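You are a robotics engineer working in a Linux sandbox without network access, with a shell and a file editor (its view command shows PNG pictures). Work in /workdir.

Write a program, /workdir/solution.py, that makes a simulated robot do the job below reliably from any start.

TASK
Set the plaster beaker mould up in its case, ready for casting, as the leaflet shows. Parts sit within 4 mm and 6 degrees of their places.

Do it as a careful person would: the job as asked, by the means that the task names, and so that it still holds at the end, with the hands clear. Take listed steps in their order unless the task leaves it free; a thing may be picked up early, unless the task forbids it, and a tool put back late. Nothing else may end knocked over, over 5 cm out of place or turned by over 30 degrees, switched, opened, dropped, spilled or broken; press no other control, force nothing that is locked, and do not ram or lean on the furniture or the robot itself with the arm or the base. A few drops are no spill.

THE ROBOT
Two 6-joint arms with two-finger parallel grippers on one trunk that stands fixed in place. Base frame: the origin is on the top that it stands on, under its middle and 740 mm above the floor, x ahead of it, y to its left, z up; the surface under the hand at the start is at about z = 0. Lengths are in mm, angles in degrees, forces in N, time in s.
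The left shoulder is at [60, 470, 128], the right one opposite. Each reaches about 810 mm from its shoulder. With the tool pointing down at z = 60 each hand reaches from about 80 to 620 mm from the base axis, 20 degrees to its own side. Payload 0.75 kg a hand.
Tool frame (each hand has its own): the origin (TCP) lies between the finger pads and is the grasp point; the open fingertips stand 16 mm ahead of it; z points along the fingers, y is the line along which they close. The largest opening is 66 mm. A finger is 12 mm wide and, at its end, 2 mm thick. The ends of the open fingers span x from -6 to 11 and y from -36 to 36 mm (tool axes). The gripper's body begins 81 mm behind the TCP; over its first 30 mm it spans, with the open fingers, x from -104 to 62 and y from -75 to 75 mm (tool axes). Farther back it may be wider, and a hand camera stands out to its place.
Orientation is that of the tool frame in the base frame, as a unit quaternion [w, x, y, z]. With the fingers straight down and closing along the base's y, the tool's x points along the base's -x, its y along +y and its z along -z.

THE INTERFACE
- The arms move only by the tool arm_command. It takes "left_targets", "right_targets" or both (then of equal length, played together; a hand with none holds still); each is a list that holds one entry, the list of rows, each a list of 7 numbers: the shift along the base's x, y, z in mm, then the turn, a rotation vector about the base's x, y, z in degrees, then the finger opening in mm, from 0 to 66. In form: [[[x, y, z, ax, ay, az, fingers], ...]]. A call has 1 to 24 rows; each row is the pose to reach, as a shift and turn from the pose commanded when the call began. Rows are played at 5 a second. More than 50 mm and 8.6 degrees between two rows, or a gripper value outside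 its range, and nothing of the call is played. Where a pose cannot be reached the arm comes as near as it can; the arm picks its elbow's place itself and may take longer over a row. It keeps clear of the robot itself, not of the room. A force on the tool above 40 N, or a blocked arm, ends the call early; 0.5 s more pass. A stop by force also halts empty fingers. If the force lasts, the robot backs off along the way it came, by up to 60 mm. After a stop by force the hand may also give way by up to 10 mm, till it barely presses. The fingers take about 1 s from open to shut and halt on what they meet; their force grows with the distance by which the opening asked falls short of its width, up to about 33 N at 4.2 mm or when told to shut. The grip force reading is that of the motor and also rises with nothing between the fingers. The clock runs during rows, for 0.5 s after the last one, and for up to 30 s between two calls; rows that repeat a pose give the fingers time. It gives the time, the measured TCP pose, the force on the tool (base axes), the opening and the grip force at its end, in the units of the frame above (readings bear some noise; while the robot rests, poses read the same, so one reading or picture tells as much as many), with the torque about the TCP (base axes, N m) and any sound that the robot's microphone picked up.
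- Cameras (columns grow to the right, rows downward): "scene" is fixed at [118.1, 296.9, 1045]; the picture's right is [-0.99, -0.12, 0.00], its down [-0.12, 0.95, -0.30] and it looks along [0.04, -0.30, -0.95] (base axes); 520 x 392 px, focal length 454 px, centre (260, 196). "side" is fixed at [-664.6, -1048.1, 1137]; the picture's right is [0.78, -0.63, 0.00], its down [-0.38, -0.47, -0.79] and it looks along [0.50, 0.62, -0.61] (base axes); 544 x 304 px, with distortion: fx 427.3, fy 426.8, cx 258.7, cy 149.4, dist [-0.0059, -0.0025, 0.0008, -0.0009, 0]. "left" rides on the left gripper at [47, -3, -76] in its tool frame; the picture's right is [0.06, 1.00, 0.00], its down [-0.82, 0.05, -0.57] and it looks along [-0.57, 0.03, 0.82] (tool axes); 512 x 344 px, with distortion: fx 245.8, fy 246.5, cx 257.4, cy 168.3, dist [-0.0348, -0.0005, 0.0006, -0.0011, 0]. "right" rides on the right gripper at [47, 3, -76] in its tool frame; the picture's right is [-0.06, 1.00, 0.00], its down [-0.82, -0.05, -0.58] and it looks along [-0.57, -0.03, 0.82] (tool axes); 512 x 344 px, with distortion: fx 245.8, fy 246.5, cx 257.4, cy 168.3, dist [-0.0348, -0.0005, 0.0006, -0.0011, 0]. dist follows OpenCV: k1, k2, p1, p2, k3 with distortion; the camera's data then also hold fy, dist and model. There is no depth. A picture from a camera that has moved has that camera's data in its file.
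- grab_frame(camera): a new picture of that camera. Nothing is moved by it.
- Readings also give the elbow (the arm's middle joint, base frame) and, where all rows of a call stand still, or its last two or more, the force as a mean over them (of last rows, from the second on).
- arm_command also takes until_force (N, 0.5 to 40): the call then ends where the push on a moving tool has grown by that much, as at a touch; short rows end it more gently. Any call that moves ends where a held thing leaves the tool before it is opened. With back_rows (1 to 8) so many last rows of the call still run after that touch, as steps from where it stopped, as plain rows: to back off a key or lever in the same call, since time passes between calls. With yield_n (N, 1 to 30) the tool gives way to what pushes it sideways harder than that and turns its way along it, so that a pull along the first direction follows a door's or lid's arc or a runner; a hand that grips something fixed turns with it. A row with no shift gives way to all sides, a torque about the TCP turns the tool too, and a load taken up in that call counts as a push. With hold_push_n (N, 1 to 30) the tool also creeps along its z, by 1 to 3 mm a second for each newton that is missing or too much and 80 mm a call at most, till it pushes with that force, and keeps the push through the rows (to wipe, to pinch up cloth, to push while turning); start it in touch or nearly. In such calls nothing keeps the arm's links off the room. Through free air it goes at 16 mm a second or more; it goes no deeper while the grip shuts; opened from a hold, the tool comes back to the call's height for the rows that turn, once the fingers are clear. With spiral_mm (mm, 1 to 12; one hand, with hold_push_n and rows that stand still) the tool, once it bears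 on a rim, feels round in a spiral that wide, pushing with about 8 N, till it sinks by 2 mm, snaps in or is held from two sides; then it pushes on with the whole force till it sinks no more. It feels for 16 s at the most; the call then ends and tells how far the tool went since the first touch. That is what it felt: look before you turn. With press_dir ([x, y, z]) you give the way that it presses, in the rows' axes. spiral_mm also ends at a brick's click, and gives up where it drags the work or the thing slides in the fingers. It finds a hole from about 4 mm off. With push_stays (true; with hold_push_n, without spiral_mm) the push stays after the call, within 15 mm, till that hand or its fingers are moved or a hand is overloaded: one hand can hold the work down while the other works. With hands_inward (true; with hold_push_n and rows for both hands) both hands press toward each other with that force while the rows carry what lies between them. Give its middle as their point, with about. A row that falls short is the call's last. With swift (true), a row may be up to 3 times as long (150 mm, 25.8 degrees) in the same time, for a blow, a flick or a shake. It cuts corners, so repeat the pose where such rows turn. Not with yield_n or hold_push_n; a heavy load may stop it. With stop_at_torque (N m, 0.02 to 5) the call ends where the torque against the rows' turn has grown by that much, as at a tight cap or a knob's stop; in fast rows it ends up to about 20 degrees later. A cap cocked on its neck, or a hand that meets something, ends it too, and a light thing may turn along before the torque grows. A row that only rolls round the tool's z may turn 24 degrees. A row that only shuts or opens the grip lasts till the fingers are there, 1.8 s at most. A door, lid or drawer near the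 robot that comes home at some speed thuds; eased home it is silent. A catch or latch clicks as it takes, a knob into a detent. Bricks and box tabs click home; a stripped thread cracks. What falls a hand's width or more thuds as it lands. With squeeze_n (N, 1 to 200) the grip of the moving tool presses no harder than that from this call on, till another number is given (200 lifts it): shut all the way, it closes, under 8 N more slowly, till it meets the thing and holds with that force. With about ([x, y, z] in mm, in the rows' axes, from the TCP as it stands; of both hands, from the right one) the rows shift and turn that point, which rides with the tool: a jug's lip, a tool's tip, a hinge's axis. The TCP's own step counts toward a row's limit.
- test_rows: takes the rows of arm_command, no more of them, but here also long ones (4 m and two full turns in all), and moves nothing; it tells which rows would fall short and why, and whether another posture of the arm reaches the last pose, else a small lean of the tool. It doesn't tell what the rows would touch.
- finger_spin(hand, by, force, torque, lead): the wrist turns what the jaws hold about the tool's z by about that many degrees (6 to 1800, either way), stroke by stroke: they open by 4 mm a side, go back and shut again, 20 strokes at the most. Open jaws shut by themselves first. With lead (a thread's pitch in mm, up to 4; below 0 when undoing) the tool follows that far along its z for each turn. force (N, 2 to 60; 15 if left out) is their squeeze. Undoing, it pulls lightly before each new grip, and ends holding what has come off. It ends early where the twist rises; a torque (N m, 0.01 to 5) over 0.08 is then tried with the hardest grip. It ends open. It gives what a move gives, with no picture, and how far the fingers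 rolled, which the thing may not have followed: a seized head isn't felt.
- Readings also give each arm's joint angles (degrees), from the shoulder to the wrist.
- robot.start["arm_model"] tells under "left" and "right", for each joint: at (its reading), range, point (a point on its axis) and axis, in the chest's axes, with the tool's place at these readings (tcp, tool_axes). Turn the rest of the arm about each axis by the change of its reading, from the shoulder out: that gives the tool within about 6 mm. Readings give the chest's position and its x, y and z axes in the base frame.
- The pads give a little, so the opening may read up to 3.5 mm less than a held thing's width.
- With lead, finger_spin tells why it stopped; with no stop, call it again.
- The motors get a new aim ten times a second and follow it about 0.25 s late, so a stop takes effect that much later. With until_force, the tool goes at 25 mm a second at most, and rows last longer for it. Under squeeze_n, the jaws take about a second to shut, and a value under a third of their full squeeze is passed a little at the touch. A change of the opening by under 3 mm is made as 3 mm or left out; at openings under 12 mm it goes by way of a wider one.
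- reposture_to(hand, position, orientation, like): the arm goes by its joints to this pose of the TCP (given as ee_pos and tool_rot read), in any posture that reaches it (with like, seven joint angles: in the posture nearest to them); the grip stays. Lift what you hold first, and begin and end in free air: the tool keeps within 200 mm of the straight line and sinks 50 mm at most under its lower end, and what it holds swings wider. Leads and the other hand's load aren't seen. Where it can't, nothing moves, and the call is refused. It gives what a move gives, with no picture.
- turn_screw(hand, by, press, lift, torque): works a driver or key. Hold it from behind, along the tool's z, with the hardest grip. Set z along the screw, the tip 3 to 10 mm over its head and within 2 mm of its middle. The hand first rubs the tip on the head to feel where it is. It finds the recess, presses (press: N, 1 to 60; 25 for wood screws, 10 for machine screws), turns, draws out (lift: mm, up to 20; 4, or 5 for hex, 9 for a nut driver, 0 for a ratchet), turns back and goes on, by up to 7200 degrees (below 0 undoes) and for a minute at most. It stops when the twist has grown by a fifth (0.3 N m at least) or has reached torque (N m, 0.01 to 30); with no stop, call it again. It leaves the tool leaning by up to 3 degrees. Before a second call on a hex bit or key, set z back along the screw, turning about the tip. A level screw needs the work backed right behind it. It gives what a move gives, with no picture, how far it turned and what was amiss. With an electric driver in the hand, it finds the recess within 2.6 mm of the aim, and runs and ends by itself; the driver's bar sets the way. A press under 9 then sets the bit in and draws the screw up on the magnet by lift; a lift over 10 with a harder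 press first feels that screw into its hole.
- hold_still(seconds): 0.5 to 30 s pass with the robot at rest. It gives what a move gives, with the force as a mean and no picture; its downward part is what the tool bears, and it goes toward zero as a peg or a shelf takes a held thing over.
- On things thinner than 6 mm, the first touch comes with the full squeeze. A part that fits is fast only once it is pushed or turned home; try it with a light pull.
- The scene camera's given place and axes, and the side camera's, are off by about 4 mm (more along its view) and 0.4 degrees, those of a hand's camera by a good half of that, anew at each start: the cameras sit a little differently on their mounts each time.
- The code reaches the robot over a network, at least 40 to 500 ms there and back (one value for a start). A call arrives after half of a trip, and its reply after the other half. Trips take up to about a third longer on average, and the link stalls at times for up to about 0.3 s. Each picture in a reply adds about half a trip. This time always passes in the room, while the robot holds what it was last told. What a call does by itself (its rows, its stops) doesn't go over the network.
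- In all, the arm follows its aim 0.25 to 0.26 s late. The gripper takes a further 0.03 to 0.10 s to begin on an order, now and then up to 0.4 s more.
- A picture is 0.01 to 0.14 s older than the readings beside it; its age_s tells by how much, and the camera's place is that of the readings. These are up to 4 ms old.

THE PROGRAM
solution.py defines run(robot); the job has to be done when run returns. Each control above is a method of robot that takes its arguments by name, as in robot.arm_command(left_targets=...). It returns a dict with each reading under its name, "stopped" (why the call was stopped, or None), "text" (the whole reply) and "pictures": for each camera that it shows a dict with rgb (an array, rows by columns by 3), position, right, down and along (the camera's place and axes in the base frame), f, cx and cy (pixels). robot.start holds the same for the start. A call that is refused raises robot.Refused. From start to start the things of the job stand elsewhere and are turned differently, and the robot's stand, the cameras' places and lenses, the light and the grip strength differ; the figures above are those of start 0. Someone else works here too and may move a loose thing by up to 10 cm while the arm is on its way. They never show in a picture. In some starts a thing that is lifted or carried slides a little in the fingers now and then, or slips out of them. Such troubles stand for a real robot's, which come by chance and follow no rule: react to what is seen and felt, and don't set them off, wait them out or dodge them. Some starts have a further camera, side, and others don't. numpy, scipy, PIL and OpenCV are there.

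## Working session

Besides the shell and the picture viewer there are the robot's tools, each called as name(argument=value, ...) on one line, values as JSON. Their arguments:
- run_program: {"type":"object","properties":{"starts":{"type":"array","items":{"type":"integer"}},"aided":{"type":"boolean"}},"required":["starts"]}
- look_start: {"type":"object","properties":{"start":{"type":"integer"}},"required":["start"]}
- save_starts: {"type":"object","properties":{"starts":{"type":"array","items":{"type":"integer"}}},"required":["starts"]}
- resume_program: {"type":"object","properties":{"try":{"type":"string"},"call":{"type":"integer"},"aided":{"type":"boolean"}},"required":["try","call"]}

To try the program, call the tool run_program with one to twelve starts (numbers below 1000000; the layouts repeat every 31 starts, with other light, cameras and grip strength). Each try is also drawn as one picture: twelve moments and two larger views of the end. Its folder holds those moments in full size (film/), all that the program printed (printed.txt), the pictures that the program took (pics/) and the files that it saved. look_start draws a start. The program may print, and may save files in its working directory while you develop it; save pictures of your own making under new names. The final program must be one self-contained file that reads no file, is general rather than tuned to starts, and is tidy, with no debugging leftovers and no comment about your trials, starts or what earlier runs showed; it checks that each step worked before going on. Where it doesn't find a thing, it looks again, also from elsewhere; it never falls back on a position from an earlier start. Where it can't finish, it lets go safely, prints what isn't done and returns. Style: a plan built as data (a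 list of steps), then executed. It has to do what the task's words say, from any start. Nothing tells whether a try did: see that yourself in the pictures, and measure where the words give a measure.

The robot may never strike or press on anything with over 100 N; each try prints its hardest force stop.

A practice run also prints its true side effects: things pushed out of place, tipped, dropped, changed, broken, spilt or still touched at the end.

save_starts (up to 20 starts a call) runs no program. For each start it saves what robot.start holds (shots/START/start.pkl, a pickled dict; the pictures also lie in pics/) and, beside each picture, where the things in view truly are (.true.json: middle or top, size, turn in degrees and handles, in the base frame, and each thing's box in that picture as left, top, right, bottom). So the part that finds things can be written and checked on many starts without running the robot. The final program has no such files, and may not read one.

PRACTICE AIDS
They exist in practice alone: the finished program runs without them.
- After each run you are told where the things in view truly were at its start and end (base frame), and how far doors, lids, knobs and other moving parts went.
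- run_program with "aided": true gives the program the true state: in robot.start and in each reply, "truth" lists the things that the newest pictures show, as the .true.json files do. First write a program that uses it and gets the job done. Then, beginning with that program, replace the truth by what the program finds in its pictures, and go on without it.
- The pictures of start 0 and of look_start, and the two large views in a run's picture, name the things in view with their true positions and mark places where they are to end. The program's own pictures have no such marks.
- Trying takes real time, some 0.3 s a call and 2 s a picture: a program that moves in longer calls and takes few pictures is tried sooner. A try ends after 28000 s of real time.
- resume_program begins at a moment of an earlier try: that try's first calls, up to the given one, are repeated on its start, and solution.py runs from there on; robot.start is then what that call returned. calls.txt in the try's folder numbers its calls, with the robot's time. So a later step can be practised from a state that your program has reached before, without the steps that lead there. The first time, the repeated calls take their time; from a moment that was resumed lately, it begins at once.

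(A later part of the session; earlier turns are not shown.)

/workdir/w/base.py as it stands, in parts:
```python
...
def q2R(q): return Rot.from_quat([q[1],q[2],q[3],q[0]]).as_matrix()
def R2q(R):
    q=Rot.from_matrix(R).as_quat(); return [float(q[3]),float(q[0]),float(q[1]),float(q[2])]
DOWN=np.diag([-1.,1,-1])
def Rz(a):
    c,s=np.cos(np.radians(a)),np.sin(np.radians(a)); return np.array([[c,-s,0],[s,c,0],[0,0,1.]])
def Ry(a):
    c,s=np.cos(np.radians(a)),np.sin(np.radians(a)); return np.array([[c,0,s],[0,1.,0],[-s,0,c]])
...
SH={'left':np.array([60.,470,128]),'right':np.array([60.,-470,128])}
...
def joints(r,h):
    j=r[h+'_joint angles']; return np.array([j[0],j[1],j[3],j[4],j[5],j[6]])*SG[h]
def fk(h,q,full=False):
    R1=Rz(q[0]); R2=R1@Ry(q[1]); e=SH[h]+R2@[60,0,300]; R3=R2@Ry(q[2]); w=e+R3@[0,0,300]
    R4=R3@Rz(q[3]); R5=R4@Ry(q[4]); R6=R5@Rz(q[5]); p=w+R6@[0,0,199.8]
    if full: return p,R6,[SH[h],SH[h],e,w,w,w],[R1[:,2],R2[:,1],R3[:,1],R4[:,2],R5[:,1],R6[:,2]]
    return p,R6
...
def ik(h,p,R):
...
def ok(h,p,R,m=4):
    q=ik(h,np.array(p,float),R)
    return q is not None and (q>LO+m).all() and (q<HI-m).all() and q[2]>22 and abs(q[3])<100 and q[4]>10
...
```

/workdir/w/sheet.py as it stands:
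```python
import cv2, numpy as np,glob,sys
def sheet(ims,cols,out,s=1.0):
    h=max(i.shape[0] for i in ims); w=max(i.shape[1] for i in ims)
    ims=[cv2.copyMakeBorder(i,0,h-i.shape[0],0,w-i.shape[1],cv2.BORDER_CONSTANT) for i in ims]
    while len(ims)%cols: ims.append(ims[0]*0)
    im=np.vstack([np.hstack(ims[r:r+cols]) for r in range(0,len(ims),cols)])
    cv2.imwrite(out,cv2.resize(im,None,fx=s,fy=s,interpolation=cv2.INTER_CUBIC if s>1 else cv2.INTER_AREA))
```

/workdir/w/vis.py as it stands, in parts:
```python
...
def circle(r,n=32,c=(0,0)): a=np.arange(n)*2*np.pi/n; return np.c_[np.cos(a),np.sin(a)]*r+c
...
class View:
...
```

```bash
cd /workdir; head -70 runs/008_start0/printed.txt | cut -c1-600
```

```text
repost     4.7 cmd [ 0.00  0.00  0.00] err [ 1.50  0.90 -3.00  0.43  0.28  0.51] jerr [ 0.24  0.33  0.04 -0.09  0.14 -0.28] F [ 1.80 -3.00  5.20]
time: 4.7
left_ee_pos: [251.5, 20.9, 187.0]
left_tool_rot: [-0.004, 0.496, 0.868, 0.002]
left_force: [1.8, -3.0, 5.2]
left_ft_torque: [0.22, 0.03, 0.03]
left_width: 65.9
left_finger_force: 0.1
left_joint angles: [66.9, 27.4, 0.0, 58.9, 0.1, 94.3, 7.3]
left_elbow: [134.9, 295.1, 367.0]
right_ee_pos: [254.1, -500.1, 306.1]
right_tool_rot: [-0.003, 0.0, 1.0, 0.007]
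right_force: [6.1, -0.4, 4.2]
right_ft_torque: [-0.06, -0.07, -0.07]
right_width: 65.9
right_finger_force: 0.0
right_joint angles: [-9.6, -28.3, 0.0, 101.7, 0.7, 107.0, -9.3]
right_elbow: [-28.0, -455.0, 420.0]
chest position: [-0.0, -0.1, 128.0]
chest axes: [[1.0, 0.0, 0.0], [0.0, 1.0, 0.0], [0.0, 0.0, 1.0]]
hold       7.4 cmd [ 0.00  0.00  0.00] err [ 1.50  1.00 -4.00  0.43  0.28  0.41] jerr [ 0.25  0.29  0.29 -0.09 -0.08 -0.17] F [ 1.80 -2.90  5.60]
hold       10.0 cmd [ 0.00  0.00  0.00] err [ 1.50  1.00 -4.00  0.43  0.28  0.41] jerr [ 0.25  0.29  0.29 -0.09 -0.08 -0.17] F [ 1.30 -4.10  4.70]
rad        11.1 cmd [ 0.78 -1.84  0.00] err [ 0.62  2.34 -7.10  0.80  0.47  0.25] jerr [ 0.22  0.21  1.03 -0.12 -0.32 -0.04] F [-6.70 14.80 -6.50]
rad        11.9 cmd [ 1.56 -3.68  0.00] err [ 0.44  2.68 -7.00  0.80  0.47  0.25] jerr [ 0.22  0.10  1.18 -0.12 -0.36 -0.04] F [-5.90 14.70 -5.70]
rad        12.8 cmd [ 2.33 -5.53  0.00] err [ 0.37  2.63 -7.20  0.80  0.47  0.25] jerr [ 0.21  0.09  1.23 -0.12 -0.41 -0.06] F [-6.10 14.90 -5.70]
rad        13.7 cmd [ 3.11 -7.37  0.00] err [ 0.29  2.67 -6.60  0.80  0.47  0.25] jerr [ 0.20  0.08  1.14 -0.12 -0.30 -0.07] F [-6.60 14.60 -5.80]
rad        14.6 cmd [ 3.89 -9.21  0.00] err [ 0.21  2.51 -6.70  0.80  0.47  0.25] jerr [ 0.18  0.10  1.13 -0.12 -0.31 -0.08] F [-6.50 14.80 -6.80]
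rad        15.4 cmd [ 3.11 -7.37  0.00] err [ 0.99  0.57 -6.70  0.80  0.47  0.25] jerr [ 0.18  0.66  0.19 -0.12  0.07 -0.09] F [ 2.90 -6.20  4.50]
rad        16.3 cmd [ 2.33 -5.53  0.00] err [  1.47  -0.07 -11.00   1.11   0.55   0.25] jerr [ 0.18  1.08  0.32 -0.07 -0.17 -0.08] F [ 4.30 -9.40  4.50]
rad        17.1 cmd [ 1.56 -3.68  0.00] err [  1.34  -0.02 -17.30   1.79   0.82   0.25] jerr [ 0.16  1.63  0.63 -0.05 -0.29 -0.09] F [  6.00 -13.10   4.50]
rad        18.0 cmd [ 0.78 -1.84  0.00] err [  1.72  -0.46 -20.80   2.22   1.10   0.25] jerr [ 0.22  2.19  0.39 -0.14 -0.11 -0.04] F [  6.20 -15.70   4.60]
rad        18.9 cmd [ 0.00  0.00  0.00] err [  1.80  -0.80 -21.70   2.38   1.14   0.25] jerr [ 0.21  2.41  0.21 -0.12  0.01 -0.05] F [  7.30 -15.90   4.60]
rad        19.8 cmd [-0.78  1.84  0.00] err [  2.08  -1.24 -22.10   2.22   1.10   0.25] jerr [ 0.23  2.40  0.32 -0.14 -0.25 -0.03] F [  7.10 -16.40   4.10]
rad        20.6 cmd [-1.56  3.68  0.00] err [  2.26  -2.08 -21.30   2.22   1.10   0.25] jerr [ 0.21  2.62 -0.17 -0.14  0.03 -0.05] F [  7.40 -15.90   3.80]
rad        21.5 cmd [-2.33  5.53  0.00] err [  2.13  -1.83 -20.20   2.22   1.10   0.25] jerr [ 0.21  2.55 -0.25 -0.14  0.18 -0.05] F [  7.60 -16.30   4.90]
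rad        22.4 cmd [-3.11  7.37  0.00] err [  1.61  -2.17 -20.00   2.22   1.10   0.10] jerr [ 0.14  2.57 -0.31 -0.14  0.22  0.03] F [  6.40 -15.40   4.10]
rad        23.2 cmd [-3.89  9.21  0.00] err [  1.99  -2.71 -20.40   2.22   1.10   0.10] jerr [ 0.15  2.73 -0.47 -0.14  0.22  0.05] F [  6.80 -15.90   3.80]
rad        24.1 cmd [-3.11  7.37  0.00] err [  1.01  -0.47 -20.10   2.22   1.10   0.10] jerr [ 0.15  2.14  0.41 -0.14 -0.08  0.05] F [-1.70  3.60 -4.90]
rad        25.0 cmd [-2.33  5.53  0.00] err [  0.63   0.17 -18.20   2.01   0.96   0.10] jerr [ 0.12  1.75  0.67 -0.10 -0.19  0.02] F [-1.90  7.10 -5.30]
rad        25.9 cmd [-1.56  3.68  0.00] err [  0.36   0.82 -15.30   1.64   0.77   0.10] jerr [ 0.11  1.24  0.93 -0.07 -0.36  0.01] F [-3.40  8.70 -5.50]
rad        26.7 cmd [-0.78  1.84  0.00] err [  0.18   1.16 -10.80   1.11   0.55   0.10] jerr [ 0.10  0.68  0.96 -0.07 -0.41  0.00] F [-5.50 11.80 -5.80]
rad        27.6 cmd [ 0.00  0.00  0.00] err [-0.20  2.00 -7.90  0.80  0.47  0.10] jerr [ 0.12  0.20  1.19 -0.12 -0.47  0.01] F [-6.40 13.30 -4.90]
tan        28.4 cmd [ 1.84  0.78  0.00] err [-1.84  0.72 -6.90  0.80  0.47  0.10] jerr [-0.12  0.35  0.76 -0.12 -0.19 -0.22] F [-6.40 13.40 -6.00]
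tan        29.3 cmd [ 3.68  1.56  0.00] err [-1.88  0.74 -6.90  0.80  0.47  0.10] jerr [-0.12  0.34  0.77 -0.11 -0.19 -0.23] F [-5.10 11.20 -3.90]
tan        30.2 cmd [ 5.53  2.33  0.00] err [-1.53  0.67 -6.90  0.80  0.47  0.10] jerr [-0.09  0.39  0.69 -0.11 -0.16 -0.19] F [-6.30 13.20 -6.10]
tan        31.1 cmd [ 7.37  3.11  0.00] err [-1.67  0.69 -7.10  0.80  0.47  0.10] jerr [-0.10  0.37  0.76 -0.11 -0.21 -0.21] F [-4.90 10.30 -4.10]
tan        32.0 cmd [ 9.21  3.89  0.00] err [-1.41  0.81 -7.10  0.80  0.47  0.10] jerr [-0.07  0.36  0.77 -0.10 -0.21 -0.18] F [-6.70 13.00 -5.60]
tan        32.8 cmd [ 7.37  3.11  0.00] err [ 0.43  1.69 -6.70  0.80  0.47  0.10] jerr [ 0.17  0.36  0.71 -0.10 -0.14  0.06] F [-6.60 13.90 -6.80]
tan        33.7 cmd [ 5.53  2.33  0.00] err [ 1.37  1.77 -5.80  0.80  0.47 -0.00] jerr [ 0.27  0.44  0.39 -0.10  0.09  0.27] F [-4.90 14.00 -5.30]
tan        34.5 cmd [ 3.68  1.56  0.00] err [ 2.32  2.14 -6.20  0.86  0.56 -0.00] jerr [ 0.42  0.52  0.33 -0.17  0.15  0.41] F [-5.00 13.50 -5.40]
tan        35.4 cmd [ 1.84  0.78  0.00] err [ 2.16  1.92 -6.40  0.86  0.56 -0.00] jerr [ 0.39  0.55  0.33 -0.18  0.13  0.38] F [-2.10  6.60 -0.60]
tan        36.3 cmd [ 0.00  0.00  0.00] err [ 1.60  1.60 -6.40  0.80  0.47 -0.00] jerr [ 0.29  0.49  0.43 -0.11 -0.00  0.29] F [-0.60  5.80 -0.40]
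tan        37.1 cmd [-1.84 -0.78  0.00] err [ 1.64  1.28 -6.40  0.64  0.42 -0.00] jerr [ 0.29  0.42  0.53 -0.14 -0.20  0.29] F [-1.50  4.80  0.90]
tan        38.0 cmd [-3.68 -1.56  0.00] err [ 0.98  0.66 -6.30  0.58  0.32 -0.10] jerr [ 0.17  0.42  0.51 -0.07 -0.28  0.26] F [ 0.10 -2.20  3.20]
tan        38.8 cmd [-5.53 -2.33  0.00] err [ 1.53  0.73 -6.30  0.58  0.32 -0.00] jerr [ 0.23  0.46  0.46 -0.08 -0.25  0.23] F [ 2.50 -4.10  5.20]
tan        39.7 cmd [-7.37 -3.11  0.00] err [ 1.97  0.61 -6.40  0.58  0.32 -0.00] jerr [ 0.27  0.52  0.37 -0.08 -0.23  0.27] F [ 1.90 -3.80  4.50]
tan        40.6 cmd [-9.21 -3.89  0.00] err [ 1.61  1.09 -6.60  0.58  0.32 -0.00] jerr [ 0.26  0.37  0.65 -0.08 -0.37  0.25] F [ 1.40 -2.90  3.60]
tan        41.4 cmd [-7.37 -3.11  0.00] err [-0.63  0.11 -6.70  0.58  0.32 -0.00] jerr [-0.03  0.39  0.65 -0.08 -0.37 -0.03] F [ 1.80 -5.00  4.50]
tan        42.3 cmd [-5.53 -2.33  0.00] err [-1.27 -0.47 -6.40  0.58  0.32  0.10] jerr [-0.13  0.47  0.46 -0.08 -0.27 -0.23] F [ 1.60 -4.70  4.30]
tan        43.2 cmd [-3.68 -1.56  0.00] err [-1.52 -0.64 -6.50  0.58  0.32  0.10] jerr [-0.16  0.48  0.45 -0.08 -0.28 -0.26] F [-3.00  5.50 -1.00]
tan        44.0 cmd [-1.84 -0.78  0.00] err [-0.56 -0.32 -6.60  0.58  0.32 -0.00] jerr [-0.04  0.50  0.45 -0.07 -0.28 -0.05] F [-0.20 -0.20  1.80]
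tan        44.9 cmd [ 0.00  0.00  0.00] err [-0.50 -0.40 -6.50  0.58  0.32 -0.00] jerr [-0.04  0.52  0.39 -0.07 -0.25 -0.05] F [ 1.80 -2.60  2.10]
z          45.8 cmd [ 0.00  0.00  2.00] err [-0.90  0.60 -8.50  0.80  0.47 -0.00] jerr [-0.02  0.44  0.92 -0.12 -0.44 -0.03] F [-4.90  9.00 -3.80]
z          46.7 cmd [ 0.00  0.00  4.00] err [-1.20  0.80 -8.40  0.95  0.51 -0.00] jerr [-0.05  0.49  0.81 -0.10 -0.23 -0.06] F [-6.40 13.00 -5.90]
z          47.6 cmd [ 0.00  0.00  6.00] err [-0.70  1.30 -8.50  0.95  0.51 -0.00] jerr [ 0.02  0.41  0.97 -0.10 -0.30  0.02] F [-6.80 13.60 -6.00]
z          48.5 cmd [ 0.00  0.00  8.00] err [-0.80  1.50 -9.30  0.95  0.51 -0.00] jerr [ 0.02  0.32  1.26 -0.10 -0.51  0.01] F [-5.70 11.50 -5.30]
z          49.3 cmd [  0.00   0.00  10.00] err [-0.70  1.60 -8.40  0.80  0.47 -0.00] jerr [ 0.05  0.17  1.34 -0.12 -0.59  0.04] F [-5.80 12.70 -6.30]
z          50.2 cmd [ 0.00  0.00  8.00] err [-0.60  1.40 -6.00  0.80  0.47 -0.00] jerr [ 0.05  0.29  0.68 -0.12 -0.06  0.04] F [-0.30  0.30  0.90]
z          51.1 cmd [ 0.00  0.00  6.00] err [-0.10  0.10 -4.90  0.43  0.28 -0.00] jerr [ 0.03  0.31  0.44 -0.09 -0.24  0.03] F [ 1.30 -4.70  5.30]
z          51.9 cmd [ 0.00  0.00  4.00] err [ 0.00 -0.40 -4.10  0.43  0.28 -0.00] jerr [ 0.02  0.46  0.04 -0.09  0.01  0.01] F [ 1.80 -4.60  4.60]
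```

```bash
cd /workdir; cat > w/ctl.py <<'EOF'
np.set_printoptions(precision=2,suppress=True,linewidth=220,sign=' ',floatmode='fixed')
def rvec(R): return Rot.from_matrix(R).as_rotvec(degrees=True)
class Arm:
    def __init__(s,robot,h):
        s.r=robot; s.h=h; s.w=66.; s.read(robot.start); s.cmd=s.q.copy(); s.log=[]
        s.lag=np.array([[-.15,.2,-.2,-.2,-.3,-.25],[.25,2.4,1.1,.2,.2,.25]])
    def read(s,l):
        s.l=l; s.p=np.array(l[s.h+'_ee_pos']); s.R=q2R(l[s.h+'_tool_rot']); s.q=ik(s.h,s.p,s.R)
    def repost(s,p,R):
        s.read(s.r.reposture_to(hand=s.h,position=[float(x) for x in p],orientation=R2q(R))); s.cmd=ik(s.h,np.array(p,float),R)
    def play(s,qs,tag='',**kw):
        path=[];a=s.cmd
        for b in qs:
            n=1
            while True:
                pp=[fk(s.h,a+(b-a)*i/n) for i in range(n+1)]
                if all(np.linalg.norm(x[0]-y[0])<=45 and np.linalg.norm(rvec(x[1]@y[1].T))<8 for x,y in zip(pp,pp[1:])): break
                n+=1
            path+=[a+(b-a)*i/n for i in range(1,n+1)]; a=b
        q0=s.q
        while path:
            part,path=path[:24],path[24:]; p0,R0=fk(s.h,s.cmd)
            rows=[[float(x) for x in (*(p-p0),*rvec(R@R0.T),s.w)] for p,R in (fk(s.h,q) for q in part)]
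            s.read(s.r.arm_command(**{s.h+'_targets':[rows]},**kw)); s.cmd=part[-1]
            if 'reach' in s.l['text'] or s.l['stopped']: print('!!!',s.l['text']); raise SystemExit
        s.log.append((tag,q0,s.q,s.cmd,s.l['time'],s.l[s.h+'_force'],joints(s.l,s.h)))
    def go(s,qs,tag=''):
        out=[];prev=s.q;lag=s.q-s.cmd
        for q in qs:
            d=q-prev; lag=np.where(abs(d)<.03,lag,np.where(d>0,s.lag[0],s.lag[1])); out.append(q-lag); prev=q
        s.play(out,tag)
        d=qs[-1]-([s.log[-1][1]]+qs)[-2]; e=s.q-s.cmd
        s.lag[0]=np.where(d>.03,e,s.lag[0]); s.lag[1]=np.where(d<-.03,e,s.lag[1])
    def err(s,p,R): return np.r_[s.p-p,rvec(s.R@R.T)]
EOF
cat w/base.py w/ctl.py > solution.py; cat >> solution.py <<'EOF'
def run(robot):
    A={h:Arm(robot,h) for h in('left','right')}
    A['right'].repost([250,-450,300],DOWN); A['left'].repost([250,450,300],DOWN)
    rng=np.random.default_rng(1)
    for h,sg in(('left',1),('right',-1)):
        a=A[h]
        for trial in range(7):
            while True:
                P=np.array([rng.uniform(180,340),sg*rng.uniform(-60,350),150]); R=Rz(rng.uniform(-120,120)-sg*45)@Ry(rng.uniform(-15,15))@DOWN
                if ok(h,P+[0,0,50],R) and np.hypot(*(P-SH[h])[:2])>220: break
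            q=ik(h,P+[0,0,50],R); a.go([q+(a.q-q)*k for k in(.08,.02,0)],'arrive'); print(h,P,'arrive',a.err(P+[0,0,50],R),'q',q)
            for i in range(3): a.go([q],'settle'); print('  settle',a.err(P+[0,0,50],R),a.lag.ravel())
            for z in(40,30,20,10,0):
                a.go([ik(h,P+[0,0,z+k],R) for k in(5,0)],'down'); print('  down',a.err(P+[0,0,z],R))
        u=np.array([1.,0,0])
        for k in range(10): a.go([ik(h,P+u*.3*k,R)],'fine'); print('  fine',a.p-P,joints(a.l,h))
        a.go([ik(h,np.array([250,sg*450,300.]),DOWN)])
    pickle.dump({h:A[h].log for h in A},open('ctl.pkl','wb'))
EOF
```

```text
(no output)
```

run_program(starts=[0,1,5])

```text
start 0: the program ran to its end; ended at 184 s after 150 calls; force stops 0; side effects: none; picture: runs/009_start0/film.png
truly, at the start (base frame, mm): foot piece middle [48.0, -136.0, 13.0], turned -174.0 degrees; side piece middle [272.0, 303.0, 46.0], turned -177.0 degrees; side piece middle [363.0, 199.0, 46.0], turned 104.0 degrees; side piece middle [415.0, -14.0, 46.0], turned -23.0 degrees; side piece middle [171.0, 167.0, 46.0], turned -2.0 degrees; collar half middle [227.0, -223.0, 12.0], turned -97.0 degrees; collar half middle [12.0, -233.0, 12.0], turned 98.0 degrees; mould band middle [370.0, -265.0, 16.0], turned 171.0 degrees; filling cup middle [396.0, -147.0, 25.0], turned -105.0 degrees; mould case middle [252.0, 0.0, 31.0], turned -101.0 degrees; leaflet middle [592.0, 5.0, 133.0], turned -101.0 degrees
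truly, at the end (base frame, mm): foot piece middle [48.0, -136.0, 13.0], turned -174.0 degrees; side piece middle [272.0, 303.0, 46.0], turned -177.0 degrees; side piece middle [363.0, 199.0, 46.0], turned 104.0 degrees; side piece middle [415.0, -14.0, 46.0], turned -23.0 degrees; side piece middle [171.0, 167.0, 46.0], turned -2.0 degrees; collar half middle [227.0, -223.0, 12.0], turned -97.0 degrees; collar half middle [12.0, -233.0, 12.0], turned 98.0 degrees; mould band middle [370.0, -265.0, 16.0], turned 171.0 degrees; filling cup middle [396.0, -147.0, 25.0], turned -105.0 degrees
 0.35  0.28 -0.02]
  settle [-0.06 -0.53 -0.80 -0.12 -0.23 -0.05] [-0.23 -0.21  0.09 -0.01 -0.28  0.04  0.18  1.16  0.87  0.09  0.28  0.25]
  down [ 0.64  0.87  0.70  0.26 -0.09  0.09]
  down [-0.86 -0.13  0.70 -0.18  0.03  0.04]
  down [ 0.24  0.57 -0.80 -0.20  0.04  0.29]
  down [ 0.64 -0.73  0.20  0.19  0.05 -0.04]
  down [ 0.24 -1.03 -0.90  0.36  0.24 -0.03]
right [ 316.84 -293.13  150.00] arrive [ 0.66  0.33 -1.60 -0.29  0.14 -0.14] q [  34.02   -8.63  105.10    0.83   83.69 -101.44]
  settle [ 0.36  0.43 -1.10 -0.05  0.42  0.07] [-0.23 -0.06  0.05  0.03 -0.29 -0.93  0.17  1.53  0.81  0.46 -0.13  0.30]
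  settle [ 0.56 -0.57 -0.10 -0.33  0.04 -0.40] [-0.21 -0.06 -0.11  0.03 -0.29 -0.49  0.17  1.70  0.81  0.21  0.08  0.30]
  settle [-0.74 -0.77  0.20 -0.22 -0.01  0.22] [-0.21 -0.06 -0.02 -0.17 -0.29 -0.49  0.17  1.58  0.81  0.21  0.23  0.19]
  down [-0.24 -0.67 -0.20  0.07  0.12 -0.40]
  down [ 0.66 -0.07  0.60  0.09 -0.14 -0.40]
  down [-0.34 -0.57 -1.10 -0.01 -0.10  0.11]
  down [-0.84  0.13  0.50 -0.14  0.21 -0.29]
  down [ 0.36  0.43 -0.20 -0.14  0.21 -0.40]
right [313.69 -55.57 150.00] arrive [-0.19  0.17 -1.80 -0.24  0.20 -0.09] q [ 56.84  27.04  56.96   4.15  96.69  80.64]
  settle [-0.29  0.87 -1.60 -0.15  0.06  0.04] [-0.20  0.25 -0.13 -0.13 -0.19 -0.37  0.17  1.83  0.77  0.18  0.47  0.24]
  settle [-0.09  0.77 -2.00 -0.28 -0.03  0.04] [-0.20  0.25 -0.25 -0.13 -0.19 -0.37  0.30  2.13  0.77  0.18  0.47  0.32]
  settle [ 0.81 -0.13 -3.70 -0.26  0.09  0.04] [-0.20  0.25  0.08 -0.20 -0.19 -0.37  0.24  2.37  0.77  0.18  0.18  0.19]
  down [-1.49  0.67 -0.60 -0.03  0.04  0.14]
  down [ 0.51  0.07  2.90  0.08  0.02  0.14]
  down [-0.19  0.07 -4.60  0.02 -0.20 -0.22]
  down [ 1.01 -0.63  3.70  0.07  0.02 -0.08]
  down [-0.99 -1.13 -0.10 -0.30 -0.14  0.15]
  fine [ 0.11  0.27 -0.60] [ 56.90  27.00  66.80   4.10  87.00  79.80]
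  fine [ 0.91 -0.13 -0.40] [ 56.60  27.00  66.70   4.40  87.10  80.20]
  fine [ 0.41 -0.23 -0.10] [ 56.90  27.00  66.70   4.00  87.20  79.80]
  fine [ 0.41  0.67 -0.10] [ 56.90  27.00  66.70   4.10  86.90  79.80]
  fine [ 1.21  0.47 -0.30] [ 56.80  27.00  66.70   4.10  86.90  79.70]
  fine [ 1.21 -0.73 -0.40] [ 56.60  27.10  66.50   4.30  87.40  79.70]
  fine [ 2.21  0.77 -0.70] [ 56.60  27.20  66.40   4.30  87.00  79.80]
  fine [ 1.61 -0.33  0.30] [ 56.70  27.10  66.40   4.10  87.40  79.70]
  fine [ 2.51  0.57  0.20] [ 56.70  27.20  66.40   4.10  87.00  79.70]
  fine [ 2.41  0.77 -0.80] [ 56.70  27.30  66.30   4.10  87.10  79.70]

start 1: the program ran to its end; ended at 170 s after 150 calls; force stops 0; side effects: none; picture: runs/009_start1/film.png
truly, at the start (base frame, mm): foot piece middle [135.0, 80.0, 13.0], turned 80.0 degrees; side piece middle [224.0, 163.0, 46.0], turned 1.0 degrees; side piece middle [198.0, 322.0, 46.0], turned 80.0 degrees; side piece middle [428.0, 34.0, 46.0], turned 99.0 degrees; side piece middle [395.0, 185.0, 46.0], turned -57.0 degrees; collar half middle [68.0, -176.0, 12.0], turned 41.0 degrees; collar half middle [237.0, -300.0, 12.0], turned 171.0 degrees; mould band middle [452.0, -291.0, 16.0], turned -176.0 degrees; filling cup middle [451.0, -149.0, 25.0], turned -10.0 degrees; mould case middle [289.0, -46.0, 31.0], turned -80.0 degrees; leaflet middle [631.0, -38.0, 133.0], turned -78.0 degrees
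truly, at the end (base frame, mm): foot piece middle [135.0, 80.0, 13.0], turned 80.0 degrees; side piece middle [224.0, 163.0, 46.0], turned 1.0 degrees; side piece middle [198.0, 322.0, 46.0], turned 80.0 degrees; side piece middle [428.0, 34.0, 46.0], turned 99.0 degrees; side piece middle [395.0, 185.0, 46.0], turned -57.0 degrees; collar half middle [68.0, -176.0, 12.0], turned 41.0 degrees; collar half middle [237.0, -300.0, 12.0], turned 171.0 degrees; mould band middle [452.0, -291.0, 16.0], turned -176.0 degrees; filling cup middle [451.0, -149.0, 25.0], turned -10.0 degrees
 0.07  0.14  0.42]
  settle [ 0.04 -0.83 -0.40  0.01  0.21 -0.17] [-0.34 -0.19 -0.06  0.05 -0.25 -0.42  0.08  1.36  0.95  0.27  0.14  0.42]
  down [-0.66  0.47  0.00  0.14 -0.18 -0.14]
  down [-0.86 -0.23  0.00 -0.41  0.10  0.15]
  down [ 0.84  0.27  0.60  0.17  0.06  0.21]
  down [-0.16 -0.03  0.10  0.18  0.05  0.07]
  down [-0.46  0.17  0.90 -0.17  0.02 -0.07]
right [ 316.84 -293.13  150.00] arrive [ 0.46 -0.37 -1.20 -0.22 -0.01  0.22] q [  34.02   -8.63  105.10    0.83   83.69 -101.44]
  settle [ 0.06  0.13  0.40 -0.09  0.31 -0.03] [-0.34 -0.10 -0.33 -0.05  0.05 -0.46  0.10  1.57  0.73  0.40  0.59  0.23]
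  settle [ 0.76  0.23 -2.00 -0.10 -0.31 -0.04] [-0.22 -0.10 -0.01 -0.05  0.05 -0.46  0.10  1.63  0.73  0.14  0.01  0.23]
  settle [ 0.36 -0.37 -1.10 -0.12 -0.05 -0.04] [-0.22 -0.10 -0.01 -0.18 -0.14 -0.46  0.08  1.68  0.89  0.14  0.01  0.27]
  down [-0.34  0.33  0.10  0.18  0.07  0.11]
  down [-0.14  0.33  1.20 -0.29  0.14 -0.29]
  down [-0.54  0.33  0.30 -0.03  0.16  0.07]
  down [ 0.56  0.23 -0.80  0.01 -0.35  0.22]
  down [-0.34 -0.27 -0.80 -0.08  0.06 -0.03]
right [313.69 -55.57 150.00] arrive [-0.79 -0.73 -1.30 -0.04  0.04 -0.10] q [ 56.84  27.04  56.96   4.15  96.69  80.64]
  settle [-0.59  0.17 -0.30 -0.04  0.04 -0.08] [-0.20 -0.25 -0.14 -0.16 -0.53 -0.35  0.08  1.68  1.64  0.14  0.19  0.41]
  settle [-0.39  0.47 -0.30 -0.03  0.04  0.14] [-0.20 -0.25 -0.14 -0.16 -0.53 -0.35  0.15  1.68  1.55  0.14  0.19  0.34]
  settle [-0.89 -0.43 -3.70 -0.33  0.33  0.05] [-0.20 -0.25  0.43 -0.16 -0.53 -0.39  0.17  1.78  1.55  0.14 -0.01  0.34]
  down [ 0.91  0.27  0.60 -0.15  0.06  0.04]
  down [-0.19  0.77 -3.20 -0.25  0.08  0.27]
  down [-0.29  0.47 -0.90 -0.14  0.06  0.15]
  down [-0.39 -0.43 -0.70 -0.06 -0.07 -0.08]
  down [-0.39 -0.13 -2.90 -0.33  0.34 -0.09]
  fine [ 0.01 -0.83 -3.80] [ 56.80  27.20  67.10   4.10  87.00  80.00]
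  fine [ 0.21  0.37  5.50] [ 56.80  26.70  66.10   4.20  87.60  79.60]
  fine [ 1.51 -0.13  1.30] [ 56.70  26.90  66.50   4.20  87.10  80.00]
  fine [ 1.11 -0.93 -1.80] [ 56.70  27.10  66.80   4.20  87.00  80.00]
  fine [ 0.41  0.37 -2.10] [ 56.80  27.50  66.30   4.10  87.50  80.00]
  fine [ 1.31  1.47 -0.40] [ 56.80  27.30  66.30   4.10  87.10  79.90]
  fine [ 1.71  1.07  1.70] [ 56.80  27.00  66.30   4.10  87.10  79.80]
  fine [ 2.31 -1.73 -2.80] [ 56.50  27.00  67.10   4.30  86.70  79.50]
  fine [ 2.31 -1.43 -2.00] [ 56.50  27.20  66.80   4.20  87.10  79.60]
  fine [ 2.01  0.97  0.50] [ 56.60  27.20  66.30   4.40  87.00  79.40]

start 5: the program ran to its end; ended at 190 s after 150 calls; force stops 0; side effects: none; picture: runs/009_start5/film.png
truly, at the start (base frame, mm): foot piece middle [147.0, 182.0, 13.0], turned 106.0 degrees; side piece middle [418.0, 170.0, 46.0], turned 68.0 degrees; side piece middle [225.0, 291.0, 46.0], turned -144.0 degrees; side piece middle [305.0, 253.0, 46.0], turned -103.0 degrees; side piece middle [539.0, 309.0, 46.0], turned -76.0 degrees; collar half middle [248.0, -150.0, 12.0], turned -117.0 degrees; collar half middle [139.0, -284.0, 12.0], turned -136.0 degrees; mould band middle [371.0, -244.0, 16.0], turned 171.0 degrees; filling cup middle [456.0, -69.0, 25.0], turned -14.0 degrees; mould case middle [309.0, 16.0, 31.0], turned -101.0 degrees; leaflet middle [642.0, -25.0, 133.0], turned -100.0 degrees
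truly, at the end (base frame, mm): foot piece middle [147.0, 182.0, 13.0], turned 106.0 degrees; side piece middle [418.0, 170.0, 46.0], turned 68.0 degrees; side piece middle [225.0, 291.0, 46.0], turned -144.0 degrees; side piece middle [305.0, 253.0, 46.0], turned -103.0 degrees; side piece middle [539.0, 309.0, 46.0], turned -76.0 degrees; collar half middle [248.0, -150.0, 12.0], turned -117.0 degrees; collar half middle [139.0, -284.0, 12.0], turned -136.0 degrees; mould band middle [371.0, -244.0, 16.0], turned 171.0 degrees; filling cup middle [456.0, -69.0, 25.0], turned -14.0 degrees
 0.18  0.04  0.54]
  settle [-0.76  0.17 -0.70 -0.08  0.01  0.19] [ 0.19 -0.18  0.05 -0.09 -0.28 -0.13  0.17  1.36  0.77  0.18 -0.02  0.56]
  down [-0.36 -0.63  1.20 -0.16  0.02 -0.18]
  down [ 0.04  0.57 -0.50 -0.13  0.13 -0.18]
  down [ 0.24 -0.23 -0.60  0.12 -0.17  0.08]
  down [-0.26 -0.63  0.60  0.14 -0.05  0.22]
  down [ 0.94  0.57  0.00 -0.26  0.04 -0.30]
right [ 316.84 -293.13  150.00] arrive [-1.24 -0.77 -0.10 -0.16 -0.16  0.22] q [  34.02   -8.63  105.10    0.83   83.69 -101.44]
  settle [-0.14  0.23 -0.10  0.14 -0.03  0.07] [ 0.19 -0.34 -0.23 -0.22 -0.47  0.05  0.31  1.36  1.18  0.08  0.38  0.52]
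  settle [ 0.36 -0.27  0.00  0.03  0.01 -0.04] [ 0.19 -0.32 -0.23 -0.22 -0.48 -0.02  0.31  1.36  1.16  0.11  0.38  0.52]
  settle [ 0.36 -0.17  0.00  0.03  0.01 -0.14] [ 0.10 -0.32 -0.23 -0.22 -0.48  0.04  0.31  1.36  1.16  0.14  0.38  0.52]
  down [ 0.26 -0.27 -1.70 -0.07  0.06  0.07]
  down [ 0.36 -0.07 -0.10 -0.14  0.20  0.22]
  down [-0.74 -0.17 -0.80  0.14 -0.03 -0.19]
  down [ 0.26  0.23  0.90  0.03  0.01  0.33]
  down [ 0.56 -1.67 -0.60 -0.37 -0.07 -0.03]
right [313.69 -55.57 150.00] arrive [ 1.51 -0.43 -0.30 -0.09  0.29  0.26] q [ 56.84  27.04  56.96   4.15  96.69  80.64]
  settle [ 0.21  0.77 -0.10 -0.29 -0.02 -0.21] [-0.05  0.25 -0.65 -0.04 -0.06 -0.10  0.31  1.76  0.66 -0.03  0.78  0.52]
  settle [ 0.81  0.57 -1.80 -0.26  0.08  0.15] [-0.05  0.25 -1.03 -0.11 -0.06 -0.10  0.30  2.19  0.66 -0.03  0.99  0.36]
  settle [ 0.41 -0.33 -6.00 -0.30  0.45  0.02] [-0.05  0.25 -0.33  0.10 -0.06 -0.29  0.30  2.48  0.66 -0.03  0.51  0.36]
  down [ 0.51 -0.03 -2.30 -0.04  0.04 -0.10]
  down [ 0.21  0.27  0.40 -0.04  0.04 -0.08]
  down [-0.29 -0.43 -0.90 -0.04  0.04 -0.10]
  down [-0.09 -0.53 -0.60  0.18 -0.12  0.47]
  down [ 0.51 -0.23  3.70  0.14 -0.23 -0.09]
  fine [ 0.51  0.07  0.00] [ 56.80  27.10  66.60   4.00  87.20  79.90]
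  fine [ 1.21 -1.23 -0.90] [ 56.60  26.80  67.10   4.30  86.70  79.60]
  fine [ 1.41 -0.93 -0.50] [ 56.50  26.90  66.80   4.30  87.00  79.60]
  fine [ 0.31  0.77  0.70] [ 56.80  27.30  66.00   4.10  87.70  79.90]
  fine [ 1.01  1.07  0.70] [ 56.80  27.30  65.90   4.10  87.60  79.90]
  fine [ 1.81  0.57  0.70] [ 56.70  27.30  65.90   4.10  87.60  79.80]
  fine [ 2.11 -0.23 -0.40] [ 56.50  27.00  66.70   4.40  86.90  79.60]
  fine [ 2.41  0.07 -0.10] [ 56.50  27.20  66.40   4.30  87.10  79.60]
  fine [ 2.61  0.47 -0.30] [ 56.50  27.30  66.30   4.30  87.10  79.40]
  fine [ 2.01  0.67  0.20] [ 56.60  27.30  66.20   4.20  87.30  79.50]
```

```bash
cd /workdir; cat > w/t9.py <<'EOF'
exec(open('w/vis.py').read())
np.set_printoptions(precision=2,suppress=True,linewidth=220,sign=' ',floatmode='fixed')
def grav(h,q):
    p,R,P,A=fk(h,q,True)
    ms=[(1,(P[1]+P[2])/2,.8),(2,(P[2]+P[3])/2,.7),(5,p-R[:,2]*110,.9)]
    t=np.zeros(6)
    for j in range(6):
        for k,c,m in ms:
            if k>=j: t[j]+=np.cross(c-P[j],[0,0,-9.81*m])@A[j]/1000
    return t
import glob
ims=[]
for run in sorted(glob.glob('runs/009*')):
    L=pickle.load(open(run+'/ctl.pkl','rb'))
    for h in L:
        D=np.array([x[2]-x[1] for x in L[h]]); E=np.array([x[2]-x[3] for x in L[h]]); G=np.array([grav(h,x[2]) for x in L[h]]); Q=np.array([x[2] for x in L[h]])
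        out=[]; row=[]
        for j in range(6):
            s=''
            for sg in(1,-1):
                k=D[:,j]*sg>.15
                if j==1:
                    A=np.c_[np.ones(k.sum()),G[k,j]-6]; c=np.linalg.lstsq(A,E[k,j],rcond=None)[0]; s+='%5.2f%+.2f(%.2f) '%(*c,np.std(E[k,j]-A@c))
                else: s+='%5.2f(%.2f) '%(np.mean(E[k,j]),np.std(E[k,j]))
            out.append(s)
            im=np.full((200,260,3),255,np.uint8); x=G[:,1] if j in(1,2) else np.arange(len(G))
            x=(x-x.min())/np.ptp(x)*240+10; y=(100-(E[:,j]-(1 if j==1 else 0.4 if j==2 else 0))*(50 if j in(1,2) else 100))
            for a,b,d in zip(x,y,D[:,j]): cv2.circle(im,(int(a),int(b)),2,(0,0,255) if d>.1 else (255,0,0) if d<-.1 else (150,150,150),-1)
            cv2.line(im,(0,100),(260,100),(200,200,200)); cv2.rectangle(im,(0,0),(259,199),(0,0,0)); ims.append(im)
        print(run[9:],h[0],'| '.join(out))
sheet(ims,6,'w/a.png')
EOF
python3 w/t9.py
```

```text
start0 l -0.13(0.27)  0.13(0.11) |  0.54+0.22(0.39)  2.27+0.29(0.15) | -0.14(0.26)  0.74(0.35) | -0.04(0.14)  0.10(0.13) | -0.10(0.21)  0.22(0.18) | -0.08(0.25)  0.15(0.25) 
start0 r -0.10(0.12)  0.10(0.21) |  0.12+0.11(0.11)  2.06+0.21(0.10) |  0.06(0.23)  0.68(0.21) | -0.11(0.17)  0.08(0.13) | -0.12(0.14)  0.16(0.23) | -0.16(0.28)  0.20(0.25) 
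start1 l -0.06(0.14)  0.08(0.09) |  0.06+0.03(0.13)  2.17+0.27(0.17) | -0.16(0.18)  0.89(0.28) | -0.09(0.13)  0.19(0.12) | -0.21(0.22)  0.29(0.16) | -0.15(0.20)  0.09(0.18) 
start1 r -0.16(0.16)  0.11(0.12) |  0.03+0.05(0.13)  2.23+0.25(0.16) | -0.12(0.19)  0.94(0.39) | -0.07(0.10)  0.13(0.14) | -0.16(0.20)  0.24(0.21) | -0.19(0.22)  0.23(0.21) 
start5 l -0.19(0.22)  0.12(0.11) |  0.17+0.06(0.12)  1.90+0.20(0.17) | -0.13(0.23)  0.86(0.31) |  0.01(0.13)  0.12(0.09) | -0.20(0.26)  0.31(0.18) | -0.10(0.16)  0.18(0.22) 
start5 r -0.09(0.15)  0.11(0.15) |  0.15+0.10(0.17)  2.23+0.25(0.10) | -0.11(0.25)  0.79(0.27) | -0.06(0.18)  0.06(0.12) | -0.16(0.21)  0.26(0.23) | -0.08(0.19)  0.18(0.25) 
```

View /workdir/w/a.png

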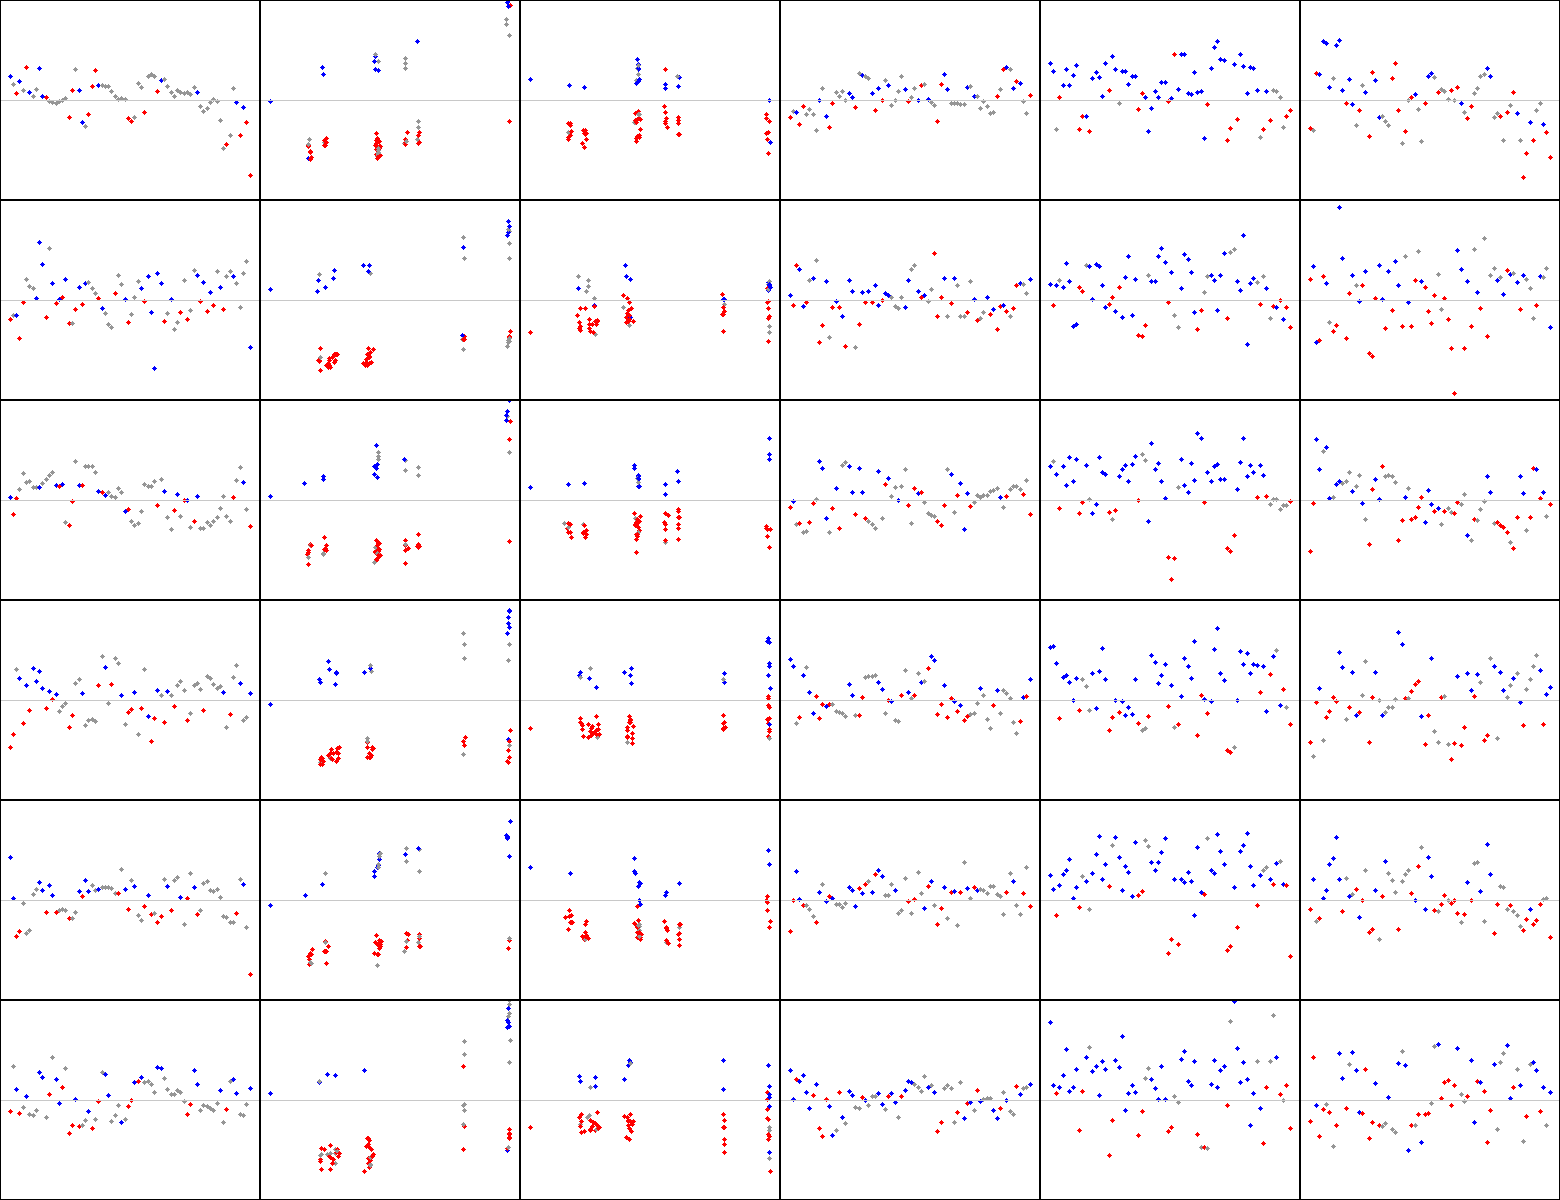

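```bash
cd /workdir; cat w/base.py w/ctl.py > solution.py; cat >> solution.py <<'EOF'
def run(robot):
    A={h:Arm(robot,h) for h in('left','right')}
    L,R=A['left'],A['right']; out=[]
    def pic(c,tag): out.append((tag,c,robot.grab_frame(camera=c),dict(A[c].l),dict(L.l)))
    R.repost([250,-450,300],DOWN)
    for h,sg in(('left',1),('right',-1)):
        a=A[h]
        if h=='right': L.repost([250,450,300],DOWN)
        a.repost([330,sg*40,230],Rz(-10*sg)@Ry(-25)@DOWN)
        for w in(66,50,34,18,0):
            a.w=float(w); a.play([a.cmd]*5); pic(h,('own',w))
        a.w=66.
    R.repost([250,-450,300],DOWN)
    if abs(robot.start['left_ee_pos'][0]-344.5)<.2:
        Rr=Rz(90)@Ry(-90)@Rz(0)@DOWN
        Rr=Rz(90)@Ry(-60)@DOWN
        for yaw,w in((0,66),(0,14),(90,14),(45,14)):
            L.repost([200,130,170],Rz(yaw-45*0)@DOWN); L.w=float(w); L.play([L.cmd]*5)
            R.repost([200,-60,230],Rr); R.play([R.cmd]*2); pic('right',('other',yaw,w)); pic('left',('own',w))
    pickle.dump(out,open('fing.pkl','wb'))
EOF
python3 - <<'EOF'
exec(open('/workdir/w/base.py').read())
Rr=Rz(90)@Ry(-60)@DOWN; print(Rr.round(2), Rr@[-.57,0,.82], ik('right',np.array([200,-60,230.]),Rr))
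EOF
```

```text
[[-0.   -1.    0.  ]
 [-0.5   0.    0.87]
 [-0.87  0.   -0.5 ]] [6.09348017e-17 9.95140831e-01 8.36344802e-02] [ 59.42554377 -12.46548712 122.74476917  64.45076248  29.22591197
 -77.74489323]
```

run_program(starts=[0,7])

```text
start 0: the program ran to its end; ended at 57 s after 49 calls; force stops 0; side effects: none; picture: runs/010_start0/film.png
truly, at the start (base frame, mm): foot piece middle [48.0, -136.0, 13.0], turned -174.0 degrees; side piece middle [272.0, 303.0, 46.0], turned -177.0 degrees; side piece middle [363.0, 199.0, 46.0], turned 104.0 degrees; side piece middle [415.0, -14.0, 46.0], turned -23.0 degrees; side piece middle [171.0, 167.0, 46.0], turned -2.0 degrees; collar half middle [227.0, -223.0, 12.0], turned -97.0 degrees; collar half middle [12.0, -233.0, 12.0], turned 98.0 degrees; mould band middle [370.0, -265.0, 16.0], turned 171.0 degrees; filling cup middle [396.0, -147.0, 25.0], turned -105.0 degrees; mould case middle [252.0, 0.0, 31.0], turned -101.0 degrees; leaflet middle [592.0, 5.0, 133.0], turned -101.0 degrees
truly, at the end (base frame, mm): foot piece middle [48.0, -136.0, 13.0], turned -174.0 degrees; side piece middle [272.0, 303.0, 46.0], turned -177.0 degrees; side piece middle [363.0, 199.0, 46.0], turned 104.0 degrees; side piece middle [415.0, -14.0, 46.0], turned -23.0 degrees; side piece middle [171.0, 167.0, 46.0], turned -2.0 degrees; collar half middle [227.0, -223.0, 12.0], turned -97.0 degrees; collar half middle [12.0, -233.0, 12.0], turned 98.0 degrees; mould band middle [370.0, -265.0, 16.0], turned 171.0 degrees; filling cup middle [396.0, -147.0, 25.0], turned -105.0 degrees; mould case middle [252.0, 0.0, 31.0], turned -101.0 degrees; leaflet middle [592.0, 5.0, 133.0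], turned -101.0 degrees

start 7: the program ran to its end; ended at 32 s after 25 calls; force stops 0; side effects: none; picture: runs/010_start7/film.png
truly, at the start (base frame, mm): foot piece middle [420.0, 99.0, 13.0], turned 117.0 degrees; side piece middle [146.0, 161.0, 46.0], turned 155.0 degrees; side piece middle [266.0, 175.0, 46.0], turned -81.0 degrees; side piece middle [427.0, 196.0, 46.0], turned 5.0 degrees; side piece middle [443.0, 301.0, 46.0], turned 134.0 degrees; collar half middle [105.0, -148.0, 12.0], turned -27.0 degrees; collar half middle [265.0, -460.0, 12.0], turned -71.0 degrees; mould band middle [385.0, -272.0, 16.0], turned 22.0 degrees; filling cup middle [457.0, -12.0, 25.0], turned -114.0 degrees; mould case middle [305.0, -59.0, 31.0], turned -87.0 degrees; leaflet middle [644.0, -122.0, 133.0], turned -84.0 degrees
truly, at the end (base frame, mm): foot piece middle [420.0, 99.0, 13.0], turned 117.0 degrees; side piece middle [146.0, 161.0, 46.0], turned 155.0 degrees; side piece middle [266.0, 175.0, 46.0], turned -81.0 degrees; side piece middle [427.0, 196.0, 46.0], turned 5.0 degrees; side piece middle [443.0, 301.0, 46.0], turned 134.0 degrees; collar half middle [105.0, -148.0, 12.0], turned -27.0 degrees; collar half middle [265.0, -460.0, 12.0], turned -71.0 degrees; mould band middle [385.0, -272.0, 16.0], turned 22.0 degrees; filling cup middle [457.0, -12.0, 25.0], turned -114.0 degrees
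```

```bash
cd /workdir; cat > w/t10.py <<'EOF'
exec(open('w/vis.py').read())
L=pickle.load(open('runs/010_start0/fing.pkl','rb'))
g=lambda x:(255*(x/255.)**.6).astype(np.uint8)
ims=[g(View(r['pictures'][c]).rgb[...,::-1]) for t,c,r,l,_ in L]
sheet([ims[i] for i in(0,2,4,5,7,9,10,12,14,16,11,15)],3,'w/a.png',1.2)
for t,c,r,l,_ in L: print(t,c,l[c+'_width'],l[c+'_finger_force'])
print({k:v for k,v in L[0][2]['pictures']['left'].items() if k!='rgb'})
EOF
python3 w/t10.py
```

```text
('own', 66) left 65.9 0.0
('own', 50) left 49.9 0.0
('own', 34) left 33.9 0.1
('own', 18) left 17.9 0.0
('own', 0) left 0.0 25.7
('own', 66) right 65.9 0.2
('own', 50) right 49.9 0.0
('own', 34) right 33.9 0.0
('own', 18) right 17.9 0.1
('own', 0) right 0.0 25.3
('other', 0, 66) right 65.9 0.1
('own', 66) left 65.5 0.1
('other', 0, 14) right 65.9 0.1
('own', 14) left 13.7 0.0
('other', 90, 14) right 65.9 0.0
('own', 14) left 13.7 0.0
('other', 45, 14) right 65.9 0.2
('own', 14) left 13.7 0.0
{'position': array([257.7,  45.8, 259.5]), 'right': array([0.1178, 0.993 , 0.0133]), 'down': array([ 0.5205, -0.0732,  0.8507]), 'along': array([ 0.8457, -0.0932, -0.5254]), 'f': 245.8, 'cx': 257.4, 'cy': 168.3, 'fy': 246.5, 'dist': array([-0.0348, -0.0005,  0.0006, -0.0011,  0.    ]), 'model': 'radial', 'age_s': 0.048}
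```

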